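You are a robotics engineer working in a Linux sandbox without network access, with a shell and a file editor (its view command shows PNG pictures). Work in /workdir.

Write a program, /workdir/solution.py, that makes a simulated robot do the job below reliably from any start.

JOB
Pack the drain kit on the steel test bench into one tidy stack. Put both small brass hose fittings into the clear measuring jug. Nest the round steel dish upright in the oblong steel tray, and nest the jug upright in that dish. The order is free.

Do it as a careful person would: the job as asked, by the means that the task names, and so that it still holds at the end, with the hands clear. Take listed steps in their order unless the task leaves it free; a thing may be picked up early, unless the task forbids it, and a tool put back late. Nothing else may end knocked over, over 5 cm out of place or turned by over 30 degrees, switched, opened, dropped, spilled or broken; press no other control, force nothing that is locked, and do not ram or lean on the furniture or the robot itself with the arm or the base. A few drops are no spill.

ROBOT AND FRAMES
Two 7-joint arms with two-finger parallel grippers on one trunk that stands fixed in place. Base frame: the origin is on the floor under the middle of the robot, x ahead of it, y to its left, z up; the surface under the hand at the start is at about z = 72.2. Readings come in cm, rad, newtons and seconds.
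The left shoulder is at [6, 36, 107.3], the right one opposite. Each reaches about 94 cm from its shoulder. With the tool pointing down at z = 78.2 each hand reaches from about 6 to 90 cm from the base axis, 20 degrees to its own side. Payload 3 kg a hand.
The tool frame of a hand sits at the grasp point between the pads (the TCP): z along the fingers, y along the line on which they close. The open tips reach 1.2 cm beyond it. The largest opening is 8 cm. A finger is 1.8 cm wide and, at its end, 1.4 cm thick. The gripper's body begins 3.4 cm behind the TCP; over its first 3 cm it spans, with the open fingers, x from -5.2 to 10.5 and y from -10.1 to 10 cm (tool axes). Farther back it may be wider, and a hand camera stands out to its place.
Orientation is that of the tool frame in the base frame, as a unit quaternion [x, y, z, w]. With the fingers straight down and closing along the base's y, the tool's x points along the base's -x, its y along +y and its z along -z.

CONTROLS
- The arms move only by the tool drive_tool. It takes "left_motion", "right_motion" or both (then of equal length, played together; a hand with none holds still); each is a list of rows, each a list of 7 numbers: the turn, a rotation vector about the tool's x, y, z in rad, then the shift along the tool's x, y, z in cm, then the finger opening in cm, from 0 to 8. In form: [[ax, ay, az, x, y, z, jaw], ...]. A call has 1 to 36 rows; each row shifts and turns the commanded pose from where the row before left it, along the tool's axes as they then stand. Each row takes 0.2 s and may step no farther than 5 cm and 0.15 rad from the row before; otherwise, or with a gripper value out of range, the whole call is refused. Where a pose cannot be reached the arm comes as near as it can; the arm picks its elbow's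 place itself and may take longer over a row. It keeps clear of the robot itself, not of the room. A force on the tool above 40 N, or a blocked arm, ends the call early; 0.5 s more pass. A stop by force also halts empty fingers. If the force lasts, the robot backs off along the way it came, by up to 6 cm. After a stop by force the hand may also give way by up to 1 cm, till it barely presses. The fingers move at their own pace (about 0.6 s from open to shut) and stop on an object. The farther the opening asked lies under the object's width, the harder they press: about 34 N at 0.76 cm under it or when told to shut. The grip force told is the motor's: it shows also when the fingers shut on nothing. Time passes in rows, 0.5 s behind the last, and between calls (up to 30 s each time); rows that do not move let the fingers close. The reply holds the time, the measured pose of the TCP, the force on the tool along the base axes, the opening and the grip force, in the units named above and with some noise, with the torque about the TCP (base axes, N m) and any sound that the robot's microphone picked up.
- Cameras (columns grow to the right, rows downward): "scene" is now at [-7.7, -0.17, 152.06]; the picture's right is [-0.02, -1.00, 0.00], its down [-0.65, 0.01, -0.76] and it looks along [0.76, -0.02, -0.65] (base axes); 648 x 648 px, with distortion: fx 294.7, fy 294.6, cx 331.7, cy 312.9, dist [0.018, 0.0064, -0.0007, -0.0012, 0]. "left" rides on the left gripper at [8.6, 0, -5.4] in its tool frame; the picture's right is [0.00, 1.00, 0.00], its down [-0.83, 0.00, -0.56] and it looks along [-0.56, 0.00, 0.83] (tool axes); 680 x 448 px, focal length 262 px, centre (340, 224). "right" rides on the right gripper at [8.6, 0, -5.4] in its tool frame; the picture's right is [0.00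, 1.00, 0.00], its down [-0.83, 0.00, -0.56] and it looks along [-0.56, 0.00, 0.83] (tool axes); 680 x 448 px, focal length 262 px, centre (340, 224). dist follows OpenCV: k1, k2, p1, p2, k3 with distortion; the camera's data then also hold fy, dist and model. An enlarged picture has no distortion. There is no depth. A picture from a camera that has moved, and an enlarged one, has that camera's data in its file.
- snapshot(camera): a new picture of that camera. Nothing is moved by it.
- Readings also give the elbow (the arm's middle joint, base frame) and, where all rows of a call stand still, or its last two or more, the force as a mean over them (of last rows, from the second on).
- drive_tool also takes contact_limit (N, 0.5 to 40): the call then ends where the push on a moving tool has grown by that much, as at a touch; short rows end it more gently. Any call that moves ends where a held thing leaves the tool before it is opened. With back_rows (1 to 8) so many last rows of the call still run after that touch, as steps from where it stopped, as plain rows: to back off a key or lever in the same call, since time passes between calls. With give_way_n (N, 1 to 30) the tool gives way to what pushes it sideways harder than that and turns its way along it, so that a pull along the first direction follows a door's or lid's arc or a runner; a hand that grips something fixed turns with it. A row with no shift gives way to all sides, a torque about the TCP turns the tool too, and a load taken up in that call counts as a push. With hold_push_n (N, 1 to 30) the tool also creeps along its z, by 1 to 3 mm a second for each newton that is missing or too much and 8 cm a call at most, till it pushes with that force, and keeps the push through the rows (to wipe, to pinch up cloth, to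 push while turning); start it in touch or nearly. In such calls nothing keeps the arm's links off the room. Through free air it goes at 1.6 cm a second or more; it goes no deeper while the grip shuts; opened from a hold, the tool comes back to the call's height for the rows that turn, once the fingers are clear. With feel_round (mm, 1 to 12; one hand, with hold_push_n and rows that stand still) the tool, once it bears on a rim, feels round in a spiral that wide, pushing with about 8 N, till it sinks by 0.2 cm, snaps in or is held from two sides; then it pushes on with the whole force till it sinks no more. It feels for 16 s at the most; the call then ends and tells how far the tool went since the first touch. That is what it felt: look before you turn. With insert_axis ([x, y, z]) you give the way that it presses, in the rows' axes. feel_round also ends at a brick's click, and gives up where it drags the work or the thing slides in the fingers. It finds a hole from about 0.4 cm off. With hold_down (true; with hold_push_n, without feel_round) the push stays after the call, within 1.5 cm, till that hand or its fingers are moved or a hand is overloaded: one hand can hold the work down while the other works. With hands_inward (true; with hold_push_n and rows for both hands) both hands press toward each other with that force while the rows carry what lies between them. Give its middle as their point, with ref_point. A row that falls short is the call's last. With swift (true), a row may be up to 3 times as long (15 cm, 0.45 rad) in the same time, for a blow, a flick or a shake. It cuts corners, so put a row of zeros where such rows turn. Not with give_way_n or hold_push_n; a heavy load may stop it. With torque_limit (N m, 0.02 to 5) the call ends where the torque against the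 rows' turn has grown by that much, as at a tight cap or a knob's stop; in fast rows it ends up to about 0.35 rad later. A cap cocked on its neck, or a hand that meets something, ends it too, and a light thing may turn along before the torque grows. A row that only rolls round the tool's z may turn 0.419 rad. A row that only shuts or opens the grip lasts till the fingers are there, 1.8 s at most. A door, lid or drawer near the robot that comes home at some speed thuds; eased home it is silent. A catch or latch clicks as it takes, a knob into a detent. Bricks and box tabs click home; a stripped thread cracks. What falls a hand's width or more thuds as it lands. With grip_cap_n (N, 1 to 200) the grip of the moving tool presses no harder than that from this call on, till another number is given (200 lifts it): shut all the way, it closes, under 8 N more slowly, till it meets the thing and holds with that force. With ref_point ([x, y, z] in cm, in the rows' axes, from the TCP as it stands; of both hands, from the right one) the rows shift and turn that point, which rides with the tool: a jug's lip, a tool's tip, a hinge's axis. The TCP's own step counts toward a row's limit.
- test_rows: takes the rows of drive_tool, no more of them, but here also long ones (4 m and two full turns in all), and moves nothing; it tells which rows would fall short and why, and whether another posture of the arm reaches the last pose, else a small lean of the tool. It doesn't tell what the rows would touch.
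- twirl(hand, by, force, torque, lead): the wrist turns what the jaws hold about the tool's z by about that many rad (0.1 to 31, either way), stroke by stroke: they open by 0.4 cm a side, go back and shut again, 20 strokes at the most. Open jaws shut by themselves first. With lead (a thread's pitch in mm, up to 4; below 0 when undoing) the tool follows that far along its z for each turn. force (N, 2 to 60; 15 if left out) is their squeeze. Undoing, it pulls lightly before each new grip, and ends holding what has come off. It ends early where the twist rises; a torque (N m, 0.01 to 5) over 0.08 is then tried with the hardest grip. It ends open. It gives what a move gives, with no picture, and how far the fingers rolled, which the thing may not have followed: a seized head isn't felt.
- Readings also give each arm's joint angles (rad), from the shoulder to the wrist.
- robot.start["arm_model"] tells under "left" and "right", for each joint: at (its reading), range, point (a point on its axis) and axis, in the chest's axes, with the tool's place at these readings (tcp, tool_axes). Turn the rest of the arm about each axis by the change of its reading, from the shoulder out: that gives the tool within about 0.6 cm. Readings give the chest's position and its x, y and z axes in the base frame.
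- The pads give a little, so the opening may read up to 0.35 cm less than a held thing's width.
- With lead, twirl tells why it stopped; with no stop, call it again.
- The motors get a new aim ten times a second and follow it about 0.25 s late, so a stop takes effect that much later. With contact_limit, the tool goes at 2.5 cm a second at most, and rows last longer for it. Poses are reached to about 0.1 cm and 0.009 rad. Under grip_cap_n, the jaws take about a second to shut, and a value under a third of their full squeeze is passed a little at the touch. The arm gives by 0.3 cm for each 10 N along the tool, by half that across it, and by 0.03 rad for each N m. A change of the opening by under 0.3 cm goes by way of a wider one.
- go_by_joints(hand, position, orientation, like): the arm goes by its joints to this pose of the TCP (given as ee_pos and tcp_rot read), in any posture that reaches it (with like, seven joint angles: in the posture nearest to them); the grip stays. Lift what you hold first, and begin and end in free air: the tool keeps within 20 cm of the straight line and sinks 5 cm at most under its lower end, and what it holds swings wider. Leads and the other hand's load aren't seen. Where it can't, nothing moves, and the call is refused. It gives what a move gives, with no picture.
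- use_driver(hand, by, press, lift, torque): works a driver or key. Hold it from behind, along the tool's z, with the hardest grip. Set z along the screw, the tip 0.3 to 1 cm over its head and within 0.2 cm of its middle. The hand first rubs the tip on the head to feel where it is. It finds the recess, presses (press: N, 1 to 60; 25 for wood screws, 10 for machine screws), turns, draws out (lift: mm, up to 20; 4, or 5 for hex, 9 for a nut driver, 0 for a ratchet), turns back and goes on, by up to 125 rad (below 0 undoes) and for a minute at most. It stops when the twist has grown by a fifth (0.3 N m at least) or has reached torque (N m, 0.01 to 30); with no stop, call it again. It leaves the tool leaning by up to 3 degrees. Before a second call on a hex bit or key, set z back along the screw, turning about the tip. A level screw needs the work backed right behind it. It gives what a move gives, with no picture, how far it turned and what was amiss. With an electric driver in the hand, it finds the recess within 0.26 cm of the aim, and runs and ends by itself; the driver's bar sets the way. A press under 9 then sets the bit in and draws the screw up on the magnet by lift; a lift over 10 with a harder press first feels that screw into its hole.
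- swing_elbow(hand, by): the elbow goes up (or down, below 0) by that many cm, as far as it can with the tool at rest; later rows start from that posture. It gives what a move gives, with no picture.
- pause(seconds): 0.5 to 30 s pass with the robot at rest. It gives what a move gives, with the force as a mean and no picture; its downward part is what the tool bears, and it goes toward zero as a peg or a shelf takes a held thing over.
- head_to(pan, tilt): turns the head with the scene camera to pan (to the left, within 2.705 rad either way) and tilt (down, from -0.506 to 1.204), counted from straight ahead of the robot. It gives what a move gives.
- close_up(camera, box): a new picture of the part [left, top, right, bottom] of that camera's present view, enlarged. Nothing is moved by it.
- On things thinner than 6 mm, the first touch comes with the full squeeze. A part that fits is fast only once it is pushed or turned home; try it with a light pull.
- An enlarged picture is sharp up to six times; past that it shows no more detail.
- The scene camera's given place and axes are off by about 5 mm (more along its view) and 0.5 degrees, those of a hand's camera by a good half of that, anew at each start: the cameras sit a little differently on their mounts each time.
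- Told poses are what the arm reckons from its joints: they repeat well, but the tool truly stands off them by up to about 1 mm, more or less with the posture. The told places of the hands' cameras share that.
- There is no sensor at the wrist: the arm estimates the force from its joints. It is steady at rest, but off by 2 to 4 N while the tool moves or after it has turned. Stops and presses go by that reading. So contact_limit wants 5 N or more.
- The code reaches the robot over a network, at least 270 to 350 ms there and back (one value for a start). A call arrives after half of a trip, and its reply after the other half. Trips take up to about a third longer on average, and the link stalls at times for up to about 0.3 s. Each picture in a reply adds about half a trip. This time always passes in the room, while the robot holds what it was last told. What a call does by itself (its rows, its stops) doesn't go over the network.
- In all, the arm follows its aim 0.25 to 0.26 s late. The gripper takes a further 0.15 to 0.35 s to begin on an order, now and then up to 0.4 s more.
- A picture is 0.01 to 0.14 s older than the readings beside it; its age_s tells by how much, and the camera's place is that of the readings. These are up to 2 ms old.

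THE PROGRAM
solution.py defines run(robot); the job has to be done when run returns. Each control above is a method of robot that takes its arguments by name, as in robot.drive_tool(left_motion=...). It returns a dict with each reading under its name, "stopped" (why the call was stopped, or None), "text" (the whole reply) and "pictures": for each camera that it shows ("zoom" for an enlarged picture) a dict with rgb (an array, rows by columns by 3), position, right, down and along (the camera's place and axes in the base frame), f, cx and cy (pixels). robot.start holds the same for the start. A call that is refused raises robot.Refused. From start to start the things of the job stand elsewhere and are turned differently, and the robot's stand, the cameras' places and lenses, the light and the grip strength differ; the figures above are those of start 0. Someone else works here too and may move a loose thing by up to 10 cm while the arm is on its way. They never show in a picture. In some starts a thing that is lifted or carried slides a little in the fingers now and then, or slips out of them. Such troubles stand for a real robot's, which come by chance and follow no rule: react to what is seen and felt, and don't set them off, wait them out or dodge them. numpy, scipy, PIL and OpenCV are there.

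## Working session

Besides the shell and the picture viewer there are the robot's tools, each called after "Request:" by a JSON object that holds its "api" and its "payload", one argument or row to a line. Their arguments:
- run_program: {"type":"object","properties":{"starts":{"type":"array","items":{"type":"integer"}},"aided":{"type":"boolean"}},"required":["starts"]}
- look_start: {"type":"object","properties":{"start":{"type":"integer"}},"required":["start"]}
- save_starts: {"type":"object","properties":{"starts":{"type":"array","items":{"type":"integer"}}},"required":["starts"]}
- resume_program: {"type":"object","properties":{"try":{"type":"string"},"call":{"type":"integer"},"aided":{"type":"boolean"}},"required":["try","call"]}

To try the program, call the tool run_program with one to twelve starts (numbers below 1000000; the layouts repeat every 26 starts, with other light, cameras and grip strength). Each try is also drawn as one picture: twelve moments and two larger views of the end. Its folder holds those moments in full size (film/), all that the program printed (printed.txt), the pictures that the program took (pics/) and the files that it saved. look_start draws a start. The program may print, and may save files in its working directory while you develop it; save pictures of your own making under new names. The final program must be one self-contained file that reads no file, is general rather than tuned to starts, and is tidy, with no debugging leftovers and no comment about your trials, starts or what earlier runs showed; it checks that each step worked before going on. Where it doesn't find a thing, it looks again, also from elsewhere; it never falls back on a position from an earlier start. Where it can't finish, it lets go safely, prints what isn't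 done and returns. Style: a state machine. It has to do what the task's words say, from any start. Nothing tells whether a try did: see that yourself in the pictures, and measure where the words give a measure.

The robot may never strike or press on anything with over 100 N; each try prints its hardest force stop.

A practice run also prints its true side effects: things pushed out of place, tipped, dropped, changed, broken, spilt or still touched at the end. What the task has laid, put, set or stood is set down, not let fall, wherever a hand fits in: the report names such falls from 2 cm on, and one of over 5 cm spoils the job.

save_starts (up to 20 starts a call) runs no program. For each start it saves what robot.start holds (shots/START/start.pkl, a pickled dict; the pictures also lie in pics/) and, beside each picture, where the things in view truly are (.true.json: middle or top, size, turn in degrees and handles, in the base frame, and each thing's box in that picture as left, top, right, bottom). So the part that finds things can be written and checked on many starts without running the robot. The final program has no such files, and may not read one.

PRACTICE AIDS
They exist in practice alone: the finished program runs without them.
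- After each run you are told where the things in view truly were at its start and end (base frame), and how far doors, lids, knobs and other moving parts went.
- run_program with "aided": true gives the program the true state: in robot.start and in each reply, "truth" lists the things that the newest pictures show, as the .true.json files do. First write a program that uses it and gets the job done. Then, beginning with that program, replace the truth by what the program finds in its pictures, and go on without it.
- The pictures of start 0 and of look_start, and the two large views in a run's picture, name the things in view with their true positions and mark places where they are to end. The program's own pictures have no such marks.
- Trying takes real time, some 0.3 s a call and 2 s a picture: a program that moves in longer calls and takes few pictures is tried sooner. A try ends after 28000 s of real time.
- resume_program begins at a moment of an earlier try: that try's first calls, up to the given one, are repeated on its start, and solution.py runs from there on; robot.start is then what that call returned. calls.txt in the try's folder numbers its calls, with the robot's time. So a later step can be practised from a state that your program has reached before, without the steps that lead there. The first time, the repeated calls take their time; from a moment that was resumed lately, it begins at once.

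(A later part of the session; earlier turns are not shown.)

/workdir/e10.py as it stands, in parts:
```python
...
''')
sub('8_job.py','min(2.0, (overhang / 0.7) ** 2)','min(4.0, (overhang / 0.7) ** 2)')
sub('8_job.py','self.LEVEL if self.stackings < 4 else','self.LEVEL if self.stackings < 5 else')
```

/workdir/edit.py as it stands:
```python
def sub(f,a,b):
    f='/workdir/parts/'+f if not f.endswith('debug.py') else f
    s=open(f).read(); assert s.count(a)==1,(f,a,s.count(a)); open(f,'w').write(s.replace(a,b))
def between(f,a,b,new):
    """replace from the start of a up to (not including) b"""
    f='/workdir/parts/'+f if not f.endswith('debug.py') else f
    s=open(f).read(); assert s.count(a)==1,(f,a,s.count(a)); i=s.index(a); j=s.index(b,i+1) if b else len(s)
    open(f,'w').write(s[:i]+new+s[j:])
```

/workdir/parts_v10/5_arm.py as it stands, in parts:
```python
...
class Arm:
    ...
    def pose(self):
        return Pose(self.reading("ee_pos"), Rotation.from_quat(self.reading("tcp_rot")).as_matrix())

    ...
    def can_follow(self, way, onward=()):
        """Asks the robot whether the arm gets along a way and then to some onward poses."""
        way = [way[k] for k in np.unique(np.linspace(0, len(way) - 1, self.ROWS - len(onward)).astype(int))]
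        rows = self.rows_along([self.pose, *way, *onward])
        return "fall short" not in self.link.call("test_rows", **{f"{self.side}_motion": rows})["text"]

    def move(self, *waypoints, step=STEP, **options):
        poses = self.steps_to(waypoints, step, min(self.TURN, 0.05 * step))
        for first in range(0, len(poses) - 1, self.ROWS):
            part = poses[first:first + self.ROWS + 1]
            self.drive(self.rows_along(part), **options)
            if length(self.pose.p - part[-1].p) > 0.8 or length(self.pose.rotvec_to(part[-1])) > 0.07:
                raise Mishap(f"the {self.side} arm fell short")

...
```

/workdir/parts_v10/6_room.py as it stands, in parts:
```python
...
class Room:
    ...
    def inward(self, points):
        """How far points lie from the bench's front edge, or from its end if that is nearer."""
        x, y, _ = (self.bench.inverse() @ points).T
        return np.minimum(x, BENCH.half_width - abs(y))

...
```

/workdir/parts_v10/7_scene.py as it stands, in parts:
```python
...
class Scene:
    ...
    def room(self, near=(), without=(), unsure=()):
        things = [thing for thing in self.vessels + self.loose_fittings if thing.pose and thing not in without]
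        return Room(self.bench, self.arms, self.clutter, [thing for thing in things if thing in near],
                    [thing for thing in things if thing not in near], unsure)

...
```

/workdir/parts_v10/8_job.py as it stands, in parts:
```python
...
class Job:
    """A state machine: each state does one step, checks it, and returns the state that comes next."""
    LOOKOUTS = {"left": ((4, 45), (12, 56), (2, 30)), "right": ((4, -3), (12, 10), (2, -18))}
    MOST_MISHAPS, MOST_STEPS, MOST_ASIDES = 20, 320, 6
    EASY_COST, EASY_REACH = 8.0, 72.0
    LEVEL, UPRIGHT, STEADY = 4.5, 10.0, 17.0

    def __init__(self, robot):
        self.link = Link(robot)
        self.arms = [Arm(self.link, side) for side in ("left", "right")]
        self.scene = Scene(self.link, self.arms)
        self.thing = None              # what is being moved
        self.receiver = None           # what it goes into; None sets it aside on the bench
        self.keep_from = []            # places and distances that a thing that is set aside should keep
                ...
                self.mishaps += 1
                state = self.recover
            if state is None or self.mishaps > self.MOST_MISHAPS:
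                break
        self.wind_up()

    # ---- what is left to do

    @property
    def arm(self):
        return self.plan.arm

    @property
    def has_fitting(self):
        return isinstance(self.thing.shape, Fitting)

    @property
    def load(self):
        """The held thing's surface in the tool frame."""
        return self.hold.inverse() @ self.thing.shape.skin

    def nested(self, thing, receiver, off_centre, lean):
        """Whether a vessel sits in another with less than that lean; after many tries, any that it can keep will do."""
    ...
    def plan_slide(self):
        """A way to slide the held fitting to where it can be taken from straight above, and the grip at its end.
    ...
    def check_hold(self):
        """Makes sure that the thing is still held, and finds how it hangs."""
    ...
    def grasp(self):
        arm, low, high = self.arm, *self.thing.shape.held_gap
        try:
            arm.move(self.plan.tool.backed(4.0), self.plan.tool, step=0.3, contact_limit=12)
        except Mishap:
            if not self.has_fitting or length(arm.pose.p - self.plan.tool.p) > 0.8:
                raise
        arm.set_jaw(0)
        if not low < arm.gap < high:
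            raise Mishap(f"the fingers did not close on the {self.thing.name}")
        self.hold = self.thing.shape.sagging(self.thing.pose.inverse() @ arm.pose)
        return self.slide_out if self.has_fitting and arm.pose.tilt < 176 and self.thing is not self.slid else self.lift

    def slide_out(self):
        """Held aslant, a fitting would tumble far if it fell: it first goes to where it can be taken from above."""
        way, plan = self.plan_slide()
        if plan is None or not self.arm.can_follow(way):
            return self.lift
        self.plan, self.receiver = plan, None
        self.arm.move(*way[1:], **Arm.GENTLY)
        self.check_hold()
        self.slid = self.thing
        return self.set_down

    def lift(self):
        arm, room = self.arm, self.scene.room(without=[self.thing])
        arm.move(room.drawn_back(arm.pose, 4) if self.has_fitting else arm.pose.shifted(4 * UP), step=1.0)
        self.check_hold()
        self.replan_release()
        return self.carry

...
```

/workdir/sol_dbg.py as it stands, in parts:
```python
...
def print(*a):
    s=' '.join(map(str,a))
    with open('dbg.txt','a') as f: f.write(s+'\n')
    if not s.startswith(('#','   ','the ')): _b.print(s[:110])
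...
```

View /workdir/v/a.png

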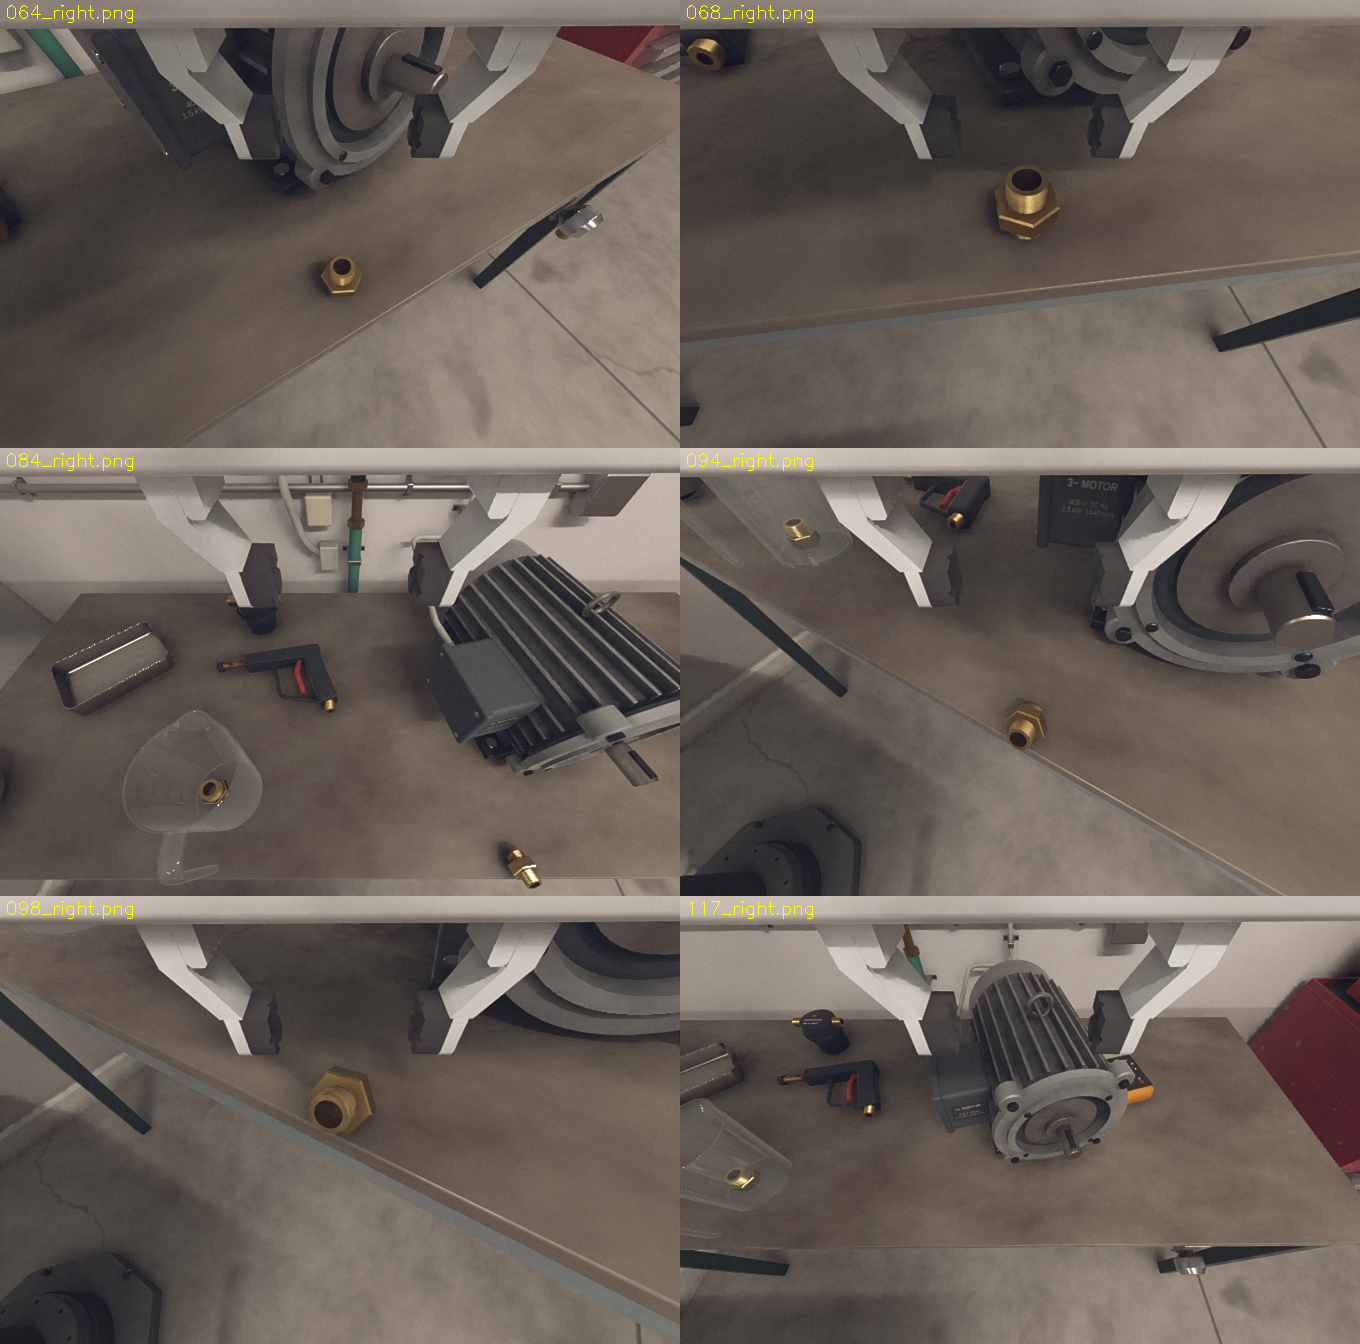

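```bash
cd /workdir && python - <<'EOF'
import glob,json,numpy as np
np.set_printoptions(precision=2,suppress=True,linewidth=200)
F=sorted(glob.glob('runs/063_start149/pics/*.json'),key=lambda f:int(f.split('/')[-1].split('_')[0]))
for f in F:
    n=int(f.split('/')[-1].split('_')[0])
    if n>385:
        j=json.load(open(f)); print(f.split('/')[-1][:-5],np.array(j['position']),np.array(j['right']),end=' | ')
EOF
echo; sed -n 300,575p runs/063_start149/calls.txt | awk '{printf "%s:%d:%s ", $1,$2,substr($4,1,2)}'
```

```text
386_left [80.99 31.67 85.57] [ 0.78 -0.44  0.44] | 388_left [80.95 31.55 86.32] [ 0.74 -0.49  0.45] | 390_left [80.99 31.5  86.05] [ 0.75 -0.49  0.44] | 392_left [80.71 31.16 85.46] [ 0.76 -0.47  0.45] | 396_zoom [75.41 27.8  86.87] [ 0.89 -0.04  0.45] | 397_zoom [75.42 27.81 86.86] [ 0.89 -0.04  0.45] | 413_left [ 46.14  11.01 115.58] [-0.01  1.    0.  ] | 414_right [ 46.23 -36.81 115.61] [-0.  1. -0.] | 415_zoom [ 46.23 -36.81 115.61] [-0.  1. -0.] | 416_zoom [ 46.23 -36.81 115.61] [-0.  1. -0.] | 417_zoom [ 46.14  11.   115.58] [-0.01  1.    0.  ] | 422_zoom [63.37 15.16 96.51] [ 0.48  0.85 -0.23] | 423_left [63.37 15.16 96.52] [ 0.48  0.85 -0.23] | 424_zoom [63.37 15.16 96.52] [ 0.48  0.85 -0.23] | 425_zoom [63.37 15.16 96.52] [ 0.48  0.85 -0.23] | 426_zoom [63.37 15.16 96.52] [ 0.48  0.85 -0.23] | 435_left [ 54.13  21.47 115.6 ] [-0.  1.  0.] | 436_right [ 54.2  -24.34 115.59] [ 0.  1. -0.] | 437_zoom [ 54.12  21.46 115.6 ] [-0.  1.  0.] | 438_zoom [ 54.12  21.46 115.6 ] [-0.  1.  0.] | 439_zoom [ 54.12  21.46 115.6 ] [-0.  1.  0.] | 445_zoom [80.49 14.94 99.78] [-0.97  0.24  0.1 ] | 447_zoom [78.98 13.41 90.68] [-0.97  0.24  0.1 ] | 451_zoom [78.42 12.54 90.3 ] [-0.97  0.24  0.1 ] | 454_zoom [74.91 22.39 86.36] [-0.49  0.81 -0.33] | 455_zoom [74.92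 22.38 86.36] [-0.49  0.81 -0.33] | 457_left [74.39 22.37 85.06] [-0.48  0.81 -0.33] | 462_zoom [72.49 26.63 96.19] [-0.49  0.81 -0.33] | 467_zoom [ 70.73 -12.84 103.79] [ 0.14 -0.99 -0.07] | 468_left [ 70.74 -12.81 103.8 ] [ 0.14 -0.99 -0.07] | 470_zoom [ 70.83 -12.55  94.34] [ 0.13 -0.99 -0.07] | 474_zoom [ 70.96 -12.37  93.81] [ 0.13 -0.99 -0.07] | 479_zoom [78.48 11.98 98.47] [-0.99  0.13 -0.07] | 480_zoom [78.48 11.99 98.48] [-0.99  0.13 -0.07] | 495_zoom [ 77.09  11.33 108.13] [-0.99  0.13 -0.08] | 496_zoom [ 77.09  11.33 108.12] [-0.99  0.13 -0.08] | 500_zoom [ 74.7   14.9  107.35] [-0.96  0.24 -0.14] | 501_left [ 74.7   14.91 107.36] [-0.96  0.24 -0.14] | 503_zoom [75.91 13.91 97.91] [-0.96  0.23 -0.14] | 507_zoom [76.36 13.57 97.37] [-0.96  0.23 -0.14] | 510_zoom [76.72 19.9  99.4 ] [-0.51  0.85 -0.13] | 511_zoom [76.71 19.89 99.42] [-0.51  0.85 -0.13] | 515_zoom [76.19 20.05 97.86] [-0.51  0.85 -0.12] | 516_zoom [76.19 20.05 97.86] [-0.51  0.85 -0.12] | 519_zoom [76.39 20.32 98.83] [-0.52  0.85 -0.13] | 520_zoom [76.39 20.33 98.83] [-0.52  0.85 -0.13] | 523_zoom [76.1  19.28 98.2 ] [-0.51  0.85 -0.09] | 524_zoom [76.1  19.29 98.2 ] [-0.51  0.85 -0.09] | 528_zoom [90.65 10.49 98.32] [-0.48 -0.88  0.07] | 529_zoom [90.65 10.49 98.32] [-0.47 -0.88  0.07] | 530_left [90.65 10.49 98.31] [-0.47 -0.88  0.07] | 531_zoom [90.65 10.48 98.31] [-0.47 -0.88  0.07] | 545_left [ 44.31  -4.64 115.68] [-0.  1. -0.] | 546_right [ 44.35 -52.51 115.62] [ 0.    1.   -0.01] | 547_zoom [ 44.31  -4.63 115.68] [-0.  1. -0.] | 548_zoom [ 44.31  -4.63 115.68] [-0.  1. -0.] | 549_zoom [ 44.31  -4.63 115.68] [-0.  1. -0.] | 554_zoom [ 74.43  26.87 106.19] [ 0.81 -0.56  0.19] | 556_zoom [77.04 27.41 97.2 ] [ 0.82 -0.54  0.19] | 560_zoom [78.43 27.64 96.73] [ 0.82 -0.55  0.18] | 563_zoom [64.88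 13.59 92.55] [ 0.83 -0.55  0.1 ] | 577_zoom [ 63.61  14.39 103.35] [ 0.83 -0.55  0.1 ] | 581_zoom [65.89 23.1  92.51] [-0.46  0.86 -0.24] | 583_zoom [69.53 23.78 84.03] [-0.35  0.91 -0.22] | 587_zoom [70.99 23.27 83.55] [-0.36  0.91 -0.21] | 590_zoom [73.43 25.46 85.84] [-0.1   0.94 -0.33] | 591_zoom [73.42 25.46 85.84] [-0.1   0.94 -0.33] | 593_left [73.74 25.4  84.78] [-0.11  0.94 -0.33] | 599_zoom [73.43 30.02 95.96] [-0.11  0.94 -0.33] | 602_zoom [ 65.5   -7.81 104.12] [-0.79  0.61  0.07] | 603_left [ 65.51  -7.8  104.14] [-0.79  0.61  0.07] | 605_zoom [64.76 -7.68 94.38] [-0.78  0.62  0.07] | 609_zoom [64.53 -7.58 93.81] [-0.78  0.62  0.06] | 613_zoom [91.2  24.4  98.39] [ 0.12 -0.99  0.07] | 614_zoom [91.22 24.37 98.31] [ 0.11 -0.99  0.07] | 628_zoom [ 90.62  25.89 107.85] [ 0.11 -0.99  0.09] | 629_zoom [ 90.62  25.9  107.83] [ 0.11 -0.99  0.08] | 
300:634:dr 301:634:cl 302:635:sn 303:635:te 304:641:dr 305:642:sw 306:646:go 307:648:go 308:649:sn 309:649:sn 310:651:cl 311:653:cl 312:655:cl 313:661:go 314:661:te 315:666:dr 316:668:dr 317:668:cl 318:675:dr 319:675:cl 320:680:dr 321:682:dr 322:683:dr 323:684:cl 324:686:te 325:694:dr 326:695:sw 327:696:cl 328:698:cl 329:698:te 330:701:dr 331:701:cl 332:703:cl 333:704:te 334:706:dr 335:708:sw 336:708:cl 337:710:cl 338:711:dr 339:712:sn 340:715:dr 341:715:sn 342:718:dr 343:718:sn 344:721:dr 345:721:sn 346:723:dr 347:724:te 348:727:dr 349:728:cl 350:729:cl 351:730:te 352:731:dr 353:733:dr 354:734:dr 355:736:dr 356:736:te 357:741:dr 358:742:sw 359:744:dr 360:745:sw 361:746:dr 362:748:sw 363:750:go 364:753:go 365:753:sn 366:754:sn 367:758:cl 368:761:cl 369:763:cl 370:769:go 371:770:te 372:774:dr 373:776:dr 374:776:cl 375:777:sn 376:778:cl 377:780:cl 378:782:cl 379:784:dr 380:786:dr 381:786:te 382:791:dr 383:793:sw 384:796:go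 385:799:go 386:799:sn 387:800:sn 388:802:cl 389:806:cl 390:809:cl 391:817:go 392:817:te 393:823:dr 394:824:dr 395:824:cl 396:832:dr 397:833:cl 398:838:dr 399:839:dr 400:841:dr 401:842:cl 402:843:te 403:848:dr 404:849:cl 405:850:cl 406:852:dr 407:852:sn 408:855:dr 409:856:dr 410:857:dr 411:860:dr 412:860:cl 413:864:te 414:872:dr 415:874:dr 416:874:cl 417:875:sn 418:881:dr 419:882:cl 420:886:dr 421:888:dr 422:889:dr 423:890:cl 424:891:te 425:900:dr 426:908:dr 427:911:dr 428:912:cl 429:913:cl 430:916:dr 431:918:dr 432:919:dr 433:921:dr 434:923:dr 435:924:dr 436:926:dr 437:928:dr 438:929:dr 439:931:dr 440:933:dr 441:934:dr 442:937:dr 443:937:cl 444:939:cl 445:942:te 446:944:dr 447:945:dr 448:945:cl 449:946:sn 450:953:dr 451:953:cl 452:958:dr 453:959:dr 454:961:dr 455:961:cl 456:963:te 457:966:dr 458:967:cl 459:968:cl 460:970:te 461:972:dr 462:972:cl 463:973:cl 464:975:te 465:977:dr 466:977:cl 467:979:cl 468:980:te 469:982:dr 470:982:cl 471:983:cl 472:985:te 473:993:dr 474:997:dr 475:997:cl 476:998:cl 477:999:sn 478:1001:cl 479:1003:dr 480:1004:te 481:1012:dr 482:1015:dr 483:1016:dr 484:1017:dr 485:1018:dr 486:1019:te 487:1024:dr 488:1025:sw 489:1028:go 490:1031:go 491:1032:sn 492:1032:sn 493:1035:cl 494:1037:cl 495:1039:cl 496:1043:go 497:1043:te 498:1048:dr 499:1049:dr 500:1050:cl 501:1055:dr 502:1055:cl 503:1060:dr 504:1061:dr 505:1063:dr 506:1064:cl 507:1065:te 508:1069:dr 509:1070:cl 510:1073:dr 511:1075:dr 512:1076:dr 513:1078:dr 514:1080:dr 515:1081:dr 516:1083:dr 517:1084:dr 518:1086:dr 519:1088:dr 520:1090:dr 521:1092:dr 522:1093:cl 523:1095:te 524:1103:dr 525:1104:dr 526:1104:cl 527:1112:dr 528:1112:cl 529:1117:dr 530:1123:dr 531:1125:dr 532:1126:cl 533:1127:te 534:1130:dr 535:1130:cl 536:1132:cl 537:1133:dr 538:1134:sn 539:1136:dr 540:1137:dr 541:1139:dr 542:1142:dr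 543:1142:cl 544:1146:te 545:1150:dr 546:1150:cl 547:1151:sn 548:1158:dr 549:1158:cl 550:1162:dr 551:1164:dr 552:1166:dr 553:1166:cl 554:1167:te 555:1176:dr 556:1180:dr 557:1180:cl 558:1181:cl 559:1185:dr 560:1187:dr 561:1188:dr 562:1190:dr 563:1192:dr 564:1193:dr 565:1195:dr 566:1197:dr 567:1198:dr 568:1200:dr 569:1202:dr 570:1205:dr 571:1205:cl 572:1207:cl 573:1208:te 574:1216:dr 575:1218:dr 
```

```bash
cd /workdir && python - <<'EOF'
from edit import *
sub('8_job.py','''        return self.slide_out if self.has_fitting and arm.pose.tilt < 176 and self.thing is not self.slid else self.lift
''','''        awkward = self.aslant or self.scene.room().inward(arm.pose.p) < self.BRINK
        return self.slide_out if self.has_fitting and awkward and self.thing is not self.slid else self.lift
''')
between('8_job.py','    def slide_out(self):','    def lift(self):','''    def slide_out(self):
        """Held aslant or by the bench's edge, a fitting could tumble far if it fell: it first goes to a better place.

        A hand that leans sets it down there, to take it anew from above.
        """
        way, plan = self.plan_slide()
        if plan is None or not self.arm.can_follow(way):
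            return self.lift
        if self.aslant:
            self.plan, self.receiver = plan, None
        self.arm.move(*way[1:], **Arm.GENTLY)
        self.check_hold()
        self.slid = self.thing
        return self.lift if self.receiver else self.set_down

''')
sub('8_job.py','''    @property
    def load(self):
''','''    @property
    def aslant(self):
        return self.arm.pose.tilt < 176

    @property
    def load(self):
''')
sub('8_job.py','''    EASY_COST, EASY_REACH = 8.0, 72.0
''','''    EASY_COST, EASY_REACH, BRINK = 8.0, 72.0, 7.0
''')
EOF
./build.sh
```

```text
1967 solution.py
```

Request:
{"api": "run_program", "payload": {
  "starts": [8,10,11,19],
  "aided": true
}}

```text
start 8: the program ran to its end; ended at 243 s after 107 calls; force stops 0; side effects: none; picture: runs/064_start8/film.png
truly, at the start (base frame, cm): brass hose nipple middle [47.5, -46.1, 73.9], turned -98.0 degrees; jug top [52.3, -19.5, 72.6], turned -101.0 degrees; brass hose union middle [67.0, -5.7, 73.7], turned 65.0 degrees; steel parts dish middle [52.2, 8.4, 74.3], turned 170.0 degrees; drip tray top [83.9, 0.0, 72.6], turned 133.0 degrees; measuring jug middle [52.0, -20.9, 79.4], turned -101.0 degrees; parts dish top [52.2, 8.4, 73.6], turned 170.0 degrees; motor shaft middle [57.8, -59.4, 83.5], turned to 0.0 degrees (shut 0.0, open 360.0)
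truly, at the end (base frame, cm): brass hose nipple middle [85.9, 1.0, 78.0], turned -83.0 degrees; jug top [84.4, 0.0, 76.3], turned -132.0 degrees; brass hose union middle [81.7, -0.3, 78.0], turned 105.0 degrees; steel parts dish middle [84.0, -0.1, 76.6], turned 149.0 degrees; drip tray top [84.0, 0.0, 72.6], turned 134.0 degrees; measuring jug middle [83.5, -1.0, 83.2], turned -132.0 degrees; parts dish top [84.0, -0.1, 75.9], turned 149.0 degrees
truly, parts that move: motor shaft turns from 0 (shut) to 360 (open) degrees: 0 at the start, 0 to 0 on the way, 0 at the end; drive isolator turns from 0 (shut) to 90 (open) degrees: 0 at the start, 0 to 0 on the way, 0 at the end
The drain kit is packed.

start 10: the program ran to its end; ended at 282 s after 119 calls; force stops 0; side effects: none; picture: runs/064_start10/film.png
truly, at the start (base frame, cm): brass hose nipple middle [53.5, -46.8, 73.9], turned 111.0 degrees; jug top [60.2, -10.8, 72.6], turned 93.0 degrees; brass hose union middle [62.6, 8.8, 73.7], turned 167.0 degrees; steel parts dish middle [64.7, 42.2, 74.3], turned -37.0 degrees; drip tray top [83.1, 14.1, 72.6], turned -67.0 degrees; measuring jug middle [60.1, -9.4, 79.4], turned 93.0 degrees; parts dish top [64.7, 42.2, 73.6], turned -37.0 degrees; motor shaft middle [62.8, -49.4, 83.5], turned to 0.0 degrees (shut 0.0, open 360.0); black spray gun middle [80.3, -17.1, 73.8], turned -80.0 degrees
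truly, at the end (base frame, cm): brass hose nipple middle [81.9, 15.3, 77.8], turned -124.0 degrees; jug top [83.2, 14.0, 76.3], turned 127.0 degrees; brass hose union middle [85.2, 13.3, 77.8], turned -131.0 degrees; steel parts dish middle [83.1, 14.1, 76.6], turned -167.0 degrees; drip tray top [83.1, 14.1, 72.6], turned -67.0 degrees; measuring jug middle [82.3, 15.1, 83.1], turned 127.0 degrees; parts dish top [83.1, 14.1, 75.9], turned -167.0 degrees
truly, parts that move: motor shaft turns from 0 (shut) to 360 (open) degrees: 0 at the start, 0 to 0 on the way, 0 at the end; drive isolator turns from 0 (shut) to 90 (open) degrees: 0 at the start, 0 to 0 on the way, 0 at the end
The drain kit is packed.

start 11: the program ran to its end; ended at 923 s after 415 calls; force stops 0; side effects: drip tray was pushed out of place; picture: runs/064_start11/film.png
truly, at the start (base frame, cm): brass hose nipple middle [53.3, -34.8, 73.9], turned -86.0 degrees; jug top [56.8, -16.5, 72.6], turned 14.0 degrees; brass hose union middle [73.9, 15.9, 73.7], turned 51.0 degrees; steel parts dish middle [57.0, 25.3, 74.3], turned -7.0 degrees; drip tray top [88.3, 15.8, 72.6], turned 16.0 degrees; measuring jug middle [58.2, -16.2, 79.4], turned 14.0 degrees; parts dish top [57.0, 25.3, 73.6], turned -7.0 degrees
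truly, at the end (base frame, cm): brass hose nipple middle [59.2, -12.4, 74.5], turned -86.0 degrees; jug top [58.7, -14.2, 72.6], turned 7.0 degrees; brass hose union middle [58.8, -15.8, 74.1], turned 151.0 degrees; steel parts dish middle [65.9, 3.3, 74.3], turned 133.0 degrees; drip tray top [94.4, 2.5, 72.6], turned 24.0 degrees; measuring jug middle [60.2, -14.0, 79.4], turned 7.0 degrees; parts dish top [65.9, 3.3, 73.6], turned 133.0 degrees
truly, parts that move: motor shaft turns from 0 (shut) to 360 (open) degrees: 0 at the start, 0 to 0 on the way, 0 at the end; drive isolator turns from 0 (shut) to 90 (open) degrees: 0 at the start, 0 to 0 on the way, 0 at the end
carry: the tray is not to be seen
carry: the left arm stopped: stopped in row 5 (left hand): the held thing left the tool; the commanded pose is
choose: no hand can get at the vessel that comes next
choose: no hand can get at the vessel that comes next
choose: no hand can get at the vessel that comes next
choose: no hand can get at the vessel that comes next
choose: no hand can get at the vessel that comes next
choose: no hand can get at the vessel that comes next
choose: no hand can get at the vessel that comes next
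choose: no hand can get at the vessel that comes next
choose: no hand can get at the vessel that comes next
choose: no hand can get at the vessel that comes next
choose: no hand can get at the vessel that comes next
choose: no hand can get at the vessel that comes next
choose: no hand can get at the vessel that comes next
choose: no hand can get at the vessel that comes next
choose: no hand can get at the vessel that comes next
choose: no hand can get at the vessel that comes next
choose: no hand can get at the vessel that comes next
choose: no hand can get at the vessel that comes next
choose: no hand can get at the vessel that comes next
Not done: the dish into the tray; the jug into the dish

start 19: the program ran to its end; ended at 272 s after 110 calls; force stops 0; side effects: none; picture: runs/064_start19/film.png
truly, at the start (base frame, cm): brass hose nipple middle [55.0, -48.3, 73.9], turned -117.0 degrees; jug top [61.5, -7.1, 72.6], turned -173.0 degrees; brass hose union middle [62.4, 11.7, 73.7], turned 3.0 degrees; steel parts dish middle [58.9, 32.5, 74.3], turned 107.0 degrees; drip tray top [84.4, 20.0, 72.6], turned 42.0 degrees; measuring jug middle [60.0, -7.3, 79.4], turned -173.0 degrees; parts dish top [58.9, 32.5, 73.6], turned 107.0 degrees; drive isolator middle [103.6, -11.1, 120.9], turned to 0.0 degrees (shut 0.0, open 90.0)
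truly, at the end (base frame, cm): brass hose nipple middle [87.2, 19.6, 78.0], turned -141.0 degrees; jug top [84.5, 19.7, 76.3], turned 53.0 degrees; brass hose union middle [82.9, 20.3, 77.8], turned -87.0 degrees; steel parts dish middle [84.4, 20.1, 76.6], turned -43.0 degrees; drip tray top [84.4, 20.0, 72.6], turned 42.0 degrees; measuring jug middle [85.4, 20.8, 83.2], turned 53.0 degrees; parts dish top [84.4, 20.1, 75.9], turned -43.0 degrees
truly, parts that move: drive isolator turns from 0 (shut) to 90 (open) degrees: 0 at the start, 0 to 0 on the way, 0 at the end; motor shaft turns from 0 (shut) to 360 (open) degrees: 0 at the start, 0 to 0 on the way, 0 at the end
The drain kit is packed.
```

```bash
cd /workdir && for s in 8 10 11 19; do echo == $s; grep -E "^#.* (grasp|slide_out|lift|carry|drop_in|set_down|recover)|MOVED" runs/064_start$s/dbg.txt | head -16 | cut -c1-120; done
```

```text
== 8
#18 t44 grasp right cost 0.5 [ 47.64 -46.05  74.  ] lean 0 yaw 22 jaw 5.2 j5 -0.0
#20 t52 slide_out gap 2.97 F [-1.4 -1.  -1.9] at [ 47.63 -46.02  73.94]
#22 t55 lift gap 2.97 F [-0.3 -0.1 -1.2] at [ 49.08 -43.2   74.97]
#23 t59 carry right cost 0.0 [ 52.62 -17.78  84.3 ] lean 0 yaw 67 jaw 4.2 j5 -0.0
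#26 t64 drop_in right cost 0.1 [ 53.06 -17.83  84.3 ] lean 0 yaw 67 jaw 4.2 j5 -0.0
#38 t89 grasp right cost 3.7 [66.85 -5.67 74.  ] lean 0 yaw 5 jaw 5.2 j5 -0.0
#40 t96 lift gap 3.35 F [-1.6  0.5  1.1] at [66.9  -5.7  73.97]
#41 t97 carry right cost 2.0 [ 51.75 -20.75  84.3 ] lean 0 yaw 65 jaw 4.2 j5 -0.0
#44 t103 drop_in right cost 2.1 [ 51.63 -21.13  84.3 ] lean 0 yaw 65 jaw 4.2 j5 -0.0
#54 t128 grasp right cost 0.3 [47.45  3.47 75.3 ] lean 13 yaw 135 jaw 3.0 j5 0.0
#56 t134 lift gap 0.45 F [-1.3  4.2  4. ] at [47.49  3.78 75.55]
#58 t136 carry right cost 0.3 [77.7  -3.13 77.52] lean 19 yaw 120 jaw 1.6 j5 -0.0
#84 t193 grasp left cost 1.1 [ 46.76 -18.78  84.45] lean 4 yaw -98 jaw 3.0 j5 -0.1
#86 t200 lift gap 0.44 F [-0.6 -0.1  0.2] at [ 46.86 -18.8   84.43]
#88 t201 carry left cost 2.5 [80.3   3.8  88.08] lean 4 yaw -128 jaw 2.2 j5 0.0
#92 t210 set_down left cost 2.1 [80.15  3.78 87.91] lean 5 yaw -128 jaw 2.2 j5 0.0
== 10
#18 t49 grasp left cost 0.1 [62.48  9.03 74.  ] lean 0 yaw -73 jaw 5.2 j5 0.0
#20 t57 lift gap 3.36 F [-1.   2.9 -1.8] at [62.47  9.02 73.98]
#21 t58 carry left cost 0.0 [ 61.26 -12.14  84.3 ] lean 0 yaw -43 jaw 4.2 j5 0.0
#24 t64 drop_in left cost 0.1 [ 61.2  -11.73  84.3 ] lean 0 yaw -43 jaw 4.2 j5 0.0
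#41 t99 grasp right cost 5.6 [ 53.62 -46.84  74.  ] lean 0 yaw -19 jaw 5.2 j5 0.0
#43 t106 slide_out gap 2.96 F [-1.2 -2.1 -0.2] at [ 53.65 -46.83  73.92]
#45 t115 lift gap 2.96 F [ 0.4  1.8 -1.5] at [ 57.85 -30.11  74.93]
#46 t118 carry right cost 1.5 [58.98 -9.43 84.3 ] lean 0 yaw 131 jaw 4.2 j5 0.0
#51 t130 drop_in right cost 1.6 [59.07 -9.66 84.3 ] lean 0 yaw 131 jaw 4.2 j5 0.0
   #63 MOVED steel parts dish [64.7, 42.2, 74.3] -> [60.3, 35.8, 74.3] tilt 0
#75 t186 grasp left cost 0.5 [66.94 34.18 75.3 ] lean 13 yaw 75 jaw 3.0 j5 -0.0
#77 t193 lift gap 0.46 F [-0.5 -0.3  6.2] at [66.89 34.23 75.46]
#79 t195 carry left cost 0.5 [77.48 10.54 77.62] lean 19 yaw -59 jaw 1.6 j5 -0.3
#98 t237 grasp left cost 0.0 [ 54.33 -10.55  84.45] lean 4 yaw -88 jaw 3.0 j5 -0.1
#100 t244 lift gap 0.41 F [-0.5  0.3  0.5] at [ 54.37 -10.47  84.48]
#102 t246 carry left cost 0.1 [78.42 11.08 87.89] lean 4 yaw -58 jaw 2.2 j5 -0.1
== 11
#19 t54 grasp left cost 0.7 [74.2  15.93 74.  ] lean 0 yaw 172 jaw 5.2 j5 0.0
#21 t62 lift gap 3.37 F [ 0.2 -0.7 -1.1] at [74.2  15.92 73.95]
#22 t63 carry left cost 0.0 [ 56.98 -17.65  84.3 ] lean 0 yaw -83 jaw 4.2 j5 0.0
#25 t71 drop_in left cost 0.0 [ 56.99 -17.8   84.3 ] lean 0 yaw -83 jaw 4.2 j5 0.0
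#42 t108 grasp right cost 1.1 [ 53.31 -34.6   74.  ] lean 0 yaw 94 jaw 5.2 j5 -0.0
#44 t115 slide_out gap 2.98 F [-1.8  1.1  0.2] at [ 53.37 -34.6   73.95]
#46 t118 lift gap 2.98 F [ 1.1 -2.4 -1.3] at [ 54.78 -31.82  74.96]
#47 t121 carry right cost 1.1 [ 56.69 -14.61  84.3 ] lean 0 yaw 94 jaw 4.2 j5 -0.0
#50 t126 drop_in right cost 1.1 [ 56.69 -14.44  84.3 ] lean 0 yaw 94 jaw 4.2 j5 -0.0
#63 t160 grasp left cost 0.3 [63.07 21.89 75.3 ] lean 13 yaw 61 jaw 3.0 j5 -0.1
#65 t166 lift gap 0.58 F [-3.8  0.5  4.3] at [62.98 21.91 75.29]
#67 t168 carry left cost 0.4 [83.78 21.22 78.37] lean 20 yaw -136 jaw 1.6 j5 0.3
   #69 MOVED steel drip tray [88.3, 15.8, 73.9] -> [92.5, 9.8, 73.9] tilt 0
   #70 MOVED steel drip tray [92.5, 9.8, 73.9] -> [93.6, 4.0, 73.9] tilt 0
#77 t184 recover gap 0.35 F [  5.5  -8.6 -14.7] at [83.74 21.3  81.34]
#78 t190 carry left cost 1.4 [81.87 17.56 78.42] lean 24 yaw -106 jaw 1.6 j5 0.2
== 19
#18 t49 grasp left cost 0.3 [62.65 11.78 74.  ] lean 0 yaw -117 jaw 5.2 j5 -0.0
#20 t57 lift gap 3.36 F [ 2.5 -2.   2.6] at [62.63 11.73 73.89]
#21 t59 carry left cost 0.0 [61.8  -8.52 84.3 ] lean 0 yaw -72 jaw 4.2 j5 -0.0
#24 t64 drop_in left cost 0.0 [62.07 -8.43 84.3 ] lean 0 yaw -72 jaw 4.2 j5 -0.0
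#41 t100 grasp right cost 1.9 [ 55.03 -48.31  74.  ] lean 0 yaw -7 jaw 5.2 j5 -0.0
#43 t108 slide_out gap 2.97 F [-0.2  0.9 -1.5] at [ 55.06 -48.33  73.97]
#45 t120 lift gap 2.97 F [-0.6  0.5 -1.6] at [ 62.08 -26.04  75.11]
#46 t123 carry right cost 0.6 [60.94 -5.44 84.3 ] lean 0 yaw 113 jaw 4.2 j5 -0.0
#51 t133 drop_in right cost 0.7 [60.9  -5.23 84.3 ] lean 0 yaw 113 jaw 4.2 j5 -0.0
#64 t168 grasp left cost 0.3 [62.45 26.51 75.3 ] lean 13 yaw 30 jaw 3.0 j5 -0.2
#66 t174 lift gap 0.36 F [-3.   3.2  3.7] at [62.46 26.62 75.46]
#68 t176 carry left cost 0.3 [78.6  23.36 77.59] lean 19 yaw -120 jaw 1.6 j5 0.2
#87 t221 grasp left cost 0.1 [ 61.9  -12.71  84.45] lean 4 yaw 5 jaw 3.0 j5 -0.0
#89 t227 lift gap 0.43 F [ 1.4 -0.4 -0.6] at [ 61.94 -12.7   84.38]
#91 t229 carry left cost 0.0 [80.38 23.61 87.97] lean 5 yaw -130 jaw 2.2 j5 0.0
#96 t241 set_down left cost 0.1 [80.21 23.38 87.73] lean 4 yaw -130 jaw 2.2 j5 0.0
```

```bash
cd /workdir && cp final_063.py solution.py && awk '/^#63 /{f=1} f{print; n++} n>42{exit}' runs/064_start11/dbg.txt | cut -c1-190; sed -n 60,92p runs/064_start11/calls.txt | awk '{printf "%s:%s:%s ", $1,$2,$4}'; echo; ls runs/064_start11/pics | grep png | sed -n 20,45p | tr '\n' ' '
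```

```text
#63 t160 grasp left cost 0.3 [63.07 21.89 75.3 ] lean 13 yaw 61 jaw 3.0 j5 -0.1
#65 t166 lift gap 0.58 F [-3.8  0.5  4.3] at [62.98 21.91 75.29]
   #67 in hand dish sh 0.65 seen 0.86 [57.35 25.23 74.74] y-1 t6.9 err [ 0.    0.03 -0.08] truetilt 7 gap 1.21
#67 t168 carry left cost 0.4 [83.78 21.22 78.37] lean 20 yaw -136 jaw 1.6 j5 0.3
   #69 MOVED steel drip tray [88.3, 15.8, 73.9] -> [92.5, 9.8, 73.9] tilt 0
   #70 MOVED steel drip tray [92.5, 9.8, 73.9] -> [93.6, 4.0, 73.9] tilt 0
   #71 elbow left [-0.089, 1.028, 0.34, 1.281, -0.038, 0.632, -2.267]
   #72 in hand dish sh 0.41 seen 0.79 [88.63 16.88 76.92] y167 t4.4 err [0.22 0.65 1.31] truetilt 10 gap 0.35
   #73 confirm tray False sh 0.23 seen 0.41 [88.59 15.98 72.2 ] y16 t0.0 err [-5.01 12.28  0.  ] truetilt 0 dyaw -10.8
   #75 confirm tray False sh 0.41 seen 0.64 [73.05 19.31 72.2 ] y83 t0.0 err [-20.55  15.61   0.  ] truetilt 0 dyaw 55.6
   #76 confirm tray False sh 0.38 seen 0.63 [74.85 20.14 72.2 ] y95 t0.0 err [-18.75  16.44   0.  ] truetilt 0 dyaw 67.9
   #77 confirm tray False sh 0.28 seen 0.58 [77.91 19.46 72.2 ] y95 t0.0 err [-15.69  15.76   0.  ] truetilt 0 dyaw 67.9
carry: the tray is not to be seen
#77 t184 recover gap 0.35 F [  5.5  -8.6 -14.7] at [83.74 21.3  81.34]
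#78 t190 carry left cost 1.4 [81.87 17.56 78.42] lean 24 yaw -106 jaw 1.6 j5 0.2
   #81 in hand dish sh 0.33 seen 0.80 [88.2  15.26 76.32] y-169 t7.3 err [-0.13 -0.1   0.61] truetilt 10 gap 0.38
   #82 confirm tray False sh 0.19 seen 0.39 [88.59 15.98 72.2 ] y16 t0.0 err [-5.71 12.58  0.  ] truetilt 0 dyaw -8.8
   #84 confirm tray False sh 0.41 seen 0.58 [72.76  7.89 72.2 ] y15 t0.0 err [-21.54   4.49   0.  ] truetilt 0 dyaw -10.3
   #85 confirm tray True sh 0.47 seen 0.50 [71.73 11.97 72.2 ] y15 t0.0 err [-22.57   8.57   0.  ] truetilt 0 dyaw -10.3
#85 t194 carry left cost 2.8 [66.91 17.5  78.9 ] lean 31 yaw -137 jaw 1.6 j5 1.1
   #87 MOVED steel parts dish [88.6, 15.3, 77.8] -> [89.1, 15.7, 75.4] tilt 17
carry: the left arm stopped: stopped in row 5 (left hand): the held thing left the tool; the commanded pose is now the measured one
#87 t201 recover gap 0.0 F [  5.2  -5.8 -11.7] at [81.01 17.56 83.42]
#90 t205 survey 
   #93 elbow left [-0.415, -0.967, -0.009, 2.726, -0.009, 1.386, -0.424]
   #97 bench sh 0.57 seen 1.05 [ 51.09 -29.04  72.2 ] y0 t0.0
   #98 confirm dish True sh 0.90 seen 1.00 [89.29 15.14 73.47] y-1 t16.6 err [-0.05 -0.01  0.08] truetilt 17
   #99 confirm tray True sh 0.82 seen 0.70 [94.13  3.56 72.2 ] y24 t0.0 err [-0.37  0.56  0.  ] truetilt 0 dyaw -0.0
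   #100 confirm jug True sh 0.32 seen 0.92 [ 56.74 -16.46  72.2 ] y12 t0.0 err [-0.06  0.04  0.  ] truetilt 0 dyaw -2.0
   fittings [] doubtful 0 clutter 561
#100 t219 choose 
the left hand takes the dish to the side
#100 t219 approach left cost 0.0 [82.9  12.59 76.61] lean 20 yaw -60 jaw 3.0 j5 0.1
   #105 confirm dish True sh 0.86 seen 1.00 [89.32 15.4  73.36] y-0 t16.8 err [-0.03  0.25 -0.03] truetilt 17
#105 t241 close_in gap 3.0 F [ 0.9 -0.1 -0.2] at [78.46 14.53 89.81]
   #107 confirm dish True sh 0.86 seen 1.00 [89.3  15.37 73.38] y-0 t16.7 err [-0.05  0.21 -0.01] truetilt 17
#107 t246 grasp left cost 0.0 [82.93 12.78 76.5 ] lean 20 yaw -60 jaw 3.0 j5 0.1
#109 t252 lift gap 0.44 F [-2.5  0.1  2.4] at [82.99 12.99 76.67]
   #111 in hand dish sh 0.81 seen 0.76 [89.16 14.69 76.69] y-3 t18.2 err [-0.06  0.14 -0.01] truetilt 18 gap 0.35
#111 t254 carry left cost 1.3 [59.42  5.23 75.22] lean 20 yaw -102 jaw 1.6 j5 -0.4
   #114 in hand dish sh 0.77 seen 0.76 [66.11  3.51 75.11] y-44 t0.3 err [0.11 0.2  0.01] truetilt 1 gap 0.35
#114 t262 set_down left cost 0.1 [59.4   5.22 75.33] lean 20 yaw -102 jaw 1.6 j5 -0.4
   touch True [-0.6, -1.5, -1.6, -2.0, -1.2, -2.2, -2.3, -3.5, -2.1, -0.7, 2.4]
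60:152.7:drive_tool 61:153.1:close_up 62:160.1:drive_tool 63:160.4:close_up 64:164.9:drive_tool 65:166.4:drive_tool 66:168.4:drive_tool 67:168.8:close_up 68:171.0:test_rows 69:179.2:drive_tool 70:182.2:drive_tool 71:184.1:swing_elbow 72:184.4:close_up 73:186.1:close_up 74:186.7:snapshot 75:187.5:close_up 76:188.2:close_up 77:189.1:close_up 78:190.5:drive_tool 79:191.0:test_rows 80:193.7:drive_tool 81:194.0:close_up 82:195.8:close_up 83:196.4:snapshot 84:197.3:close_up 85:198.1:close_up 86:199.1:test_rows 87:200.8:drive_tool 88:201.9:drive_tool 89:203.1:drive_tool 90:204.7:drive_tool 91:205.1:test_rows 92:210.6:drive_tool 
070_right.png 079_zoom.png 082_zoom.png 086_zoom.png 093_zoom.png 094_zoom.png 095_left.png 096_zoom.png 097_zoom.png 098_zoom.png 103_zoom.png 104_zoom.png 105_left.png 106_zoom.png 107_zoom.png 120_left.png 121_right.png 122_zoom.png 124_zoom.png 125_zoom.png 131_zoom.png 133_zoom.png 138_zoom.png 142_zoom.png 158_zoom.png 162_zoom.png 
```

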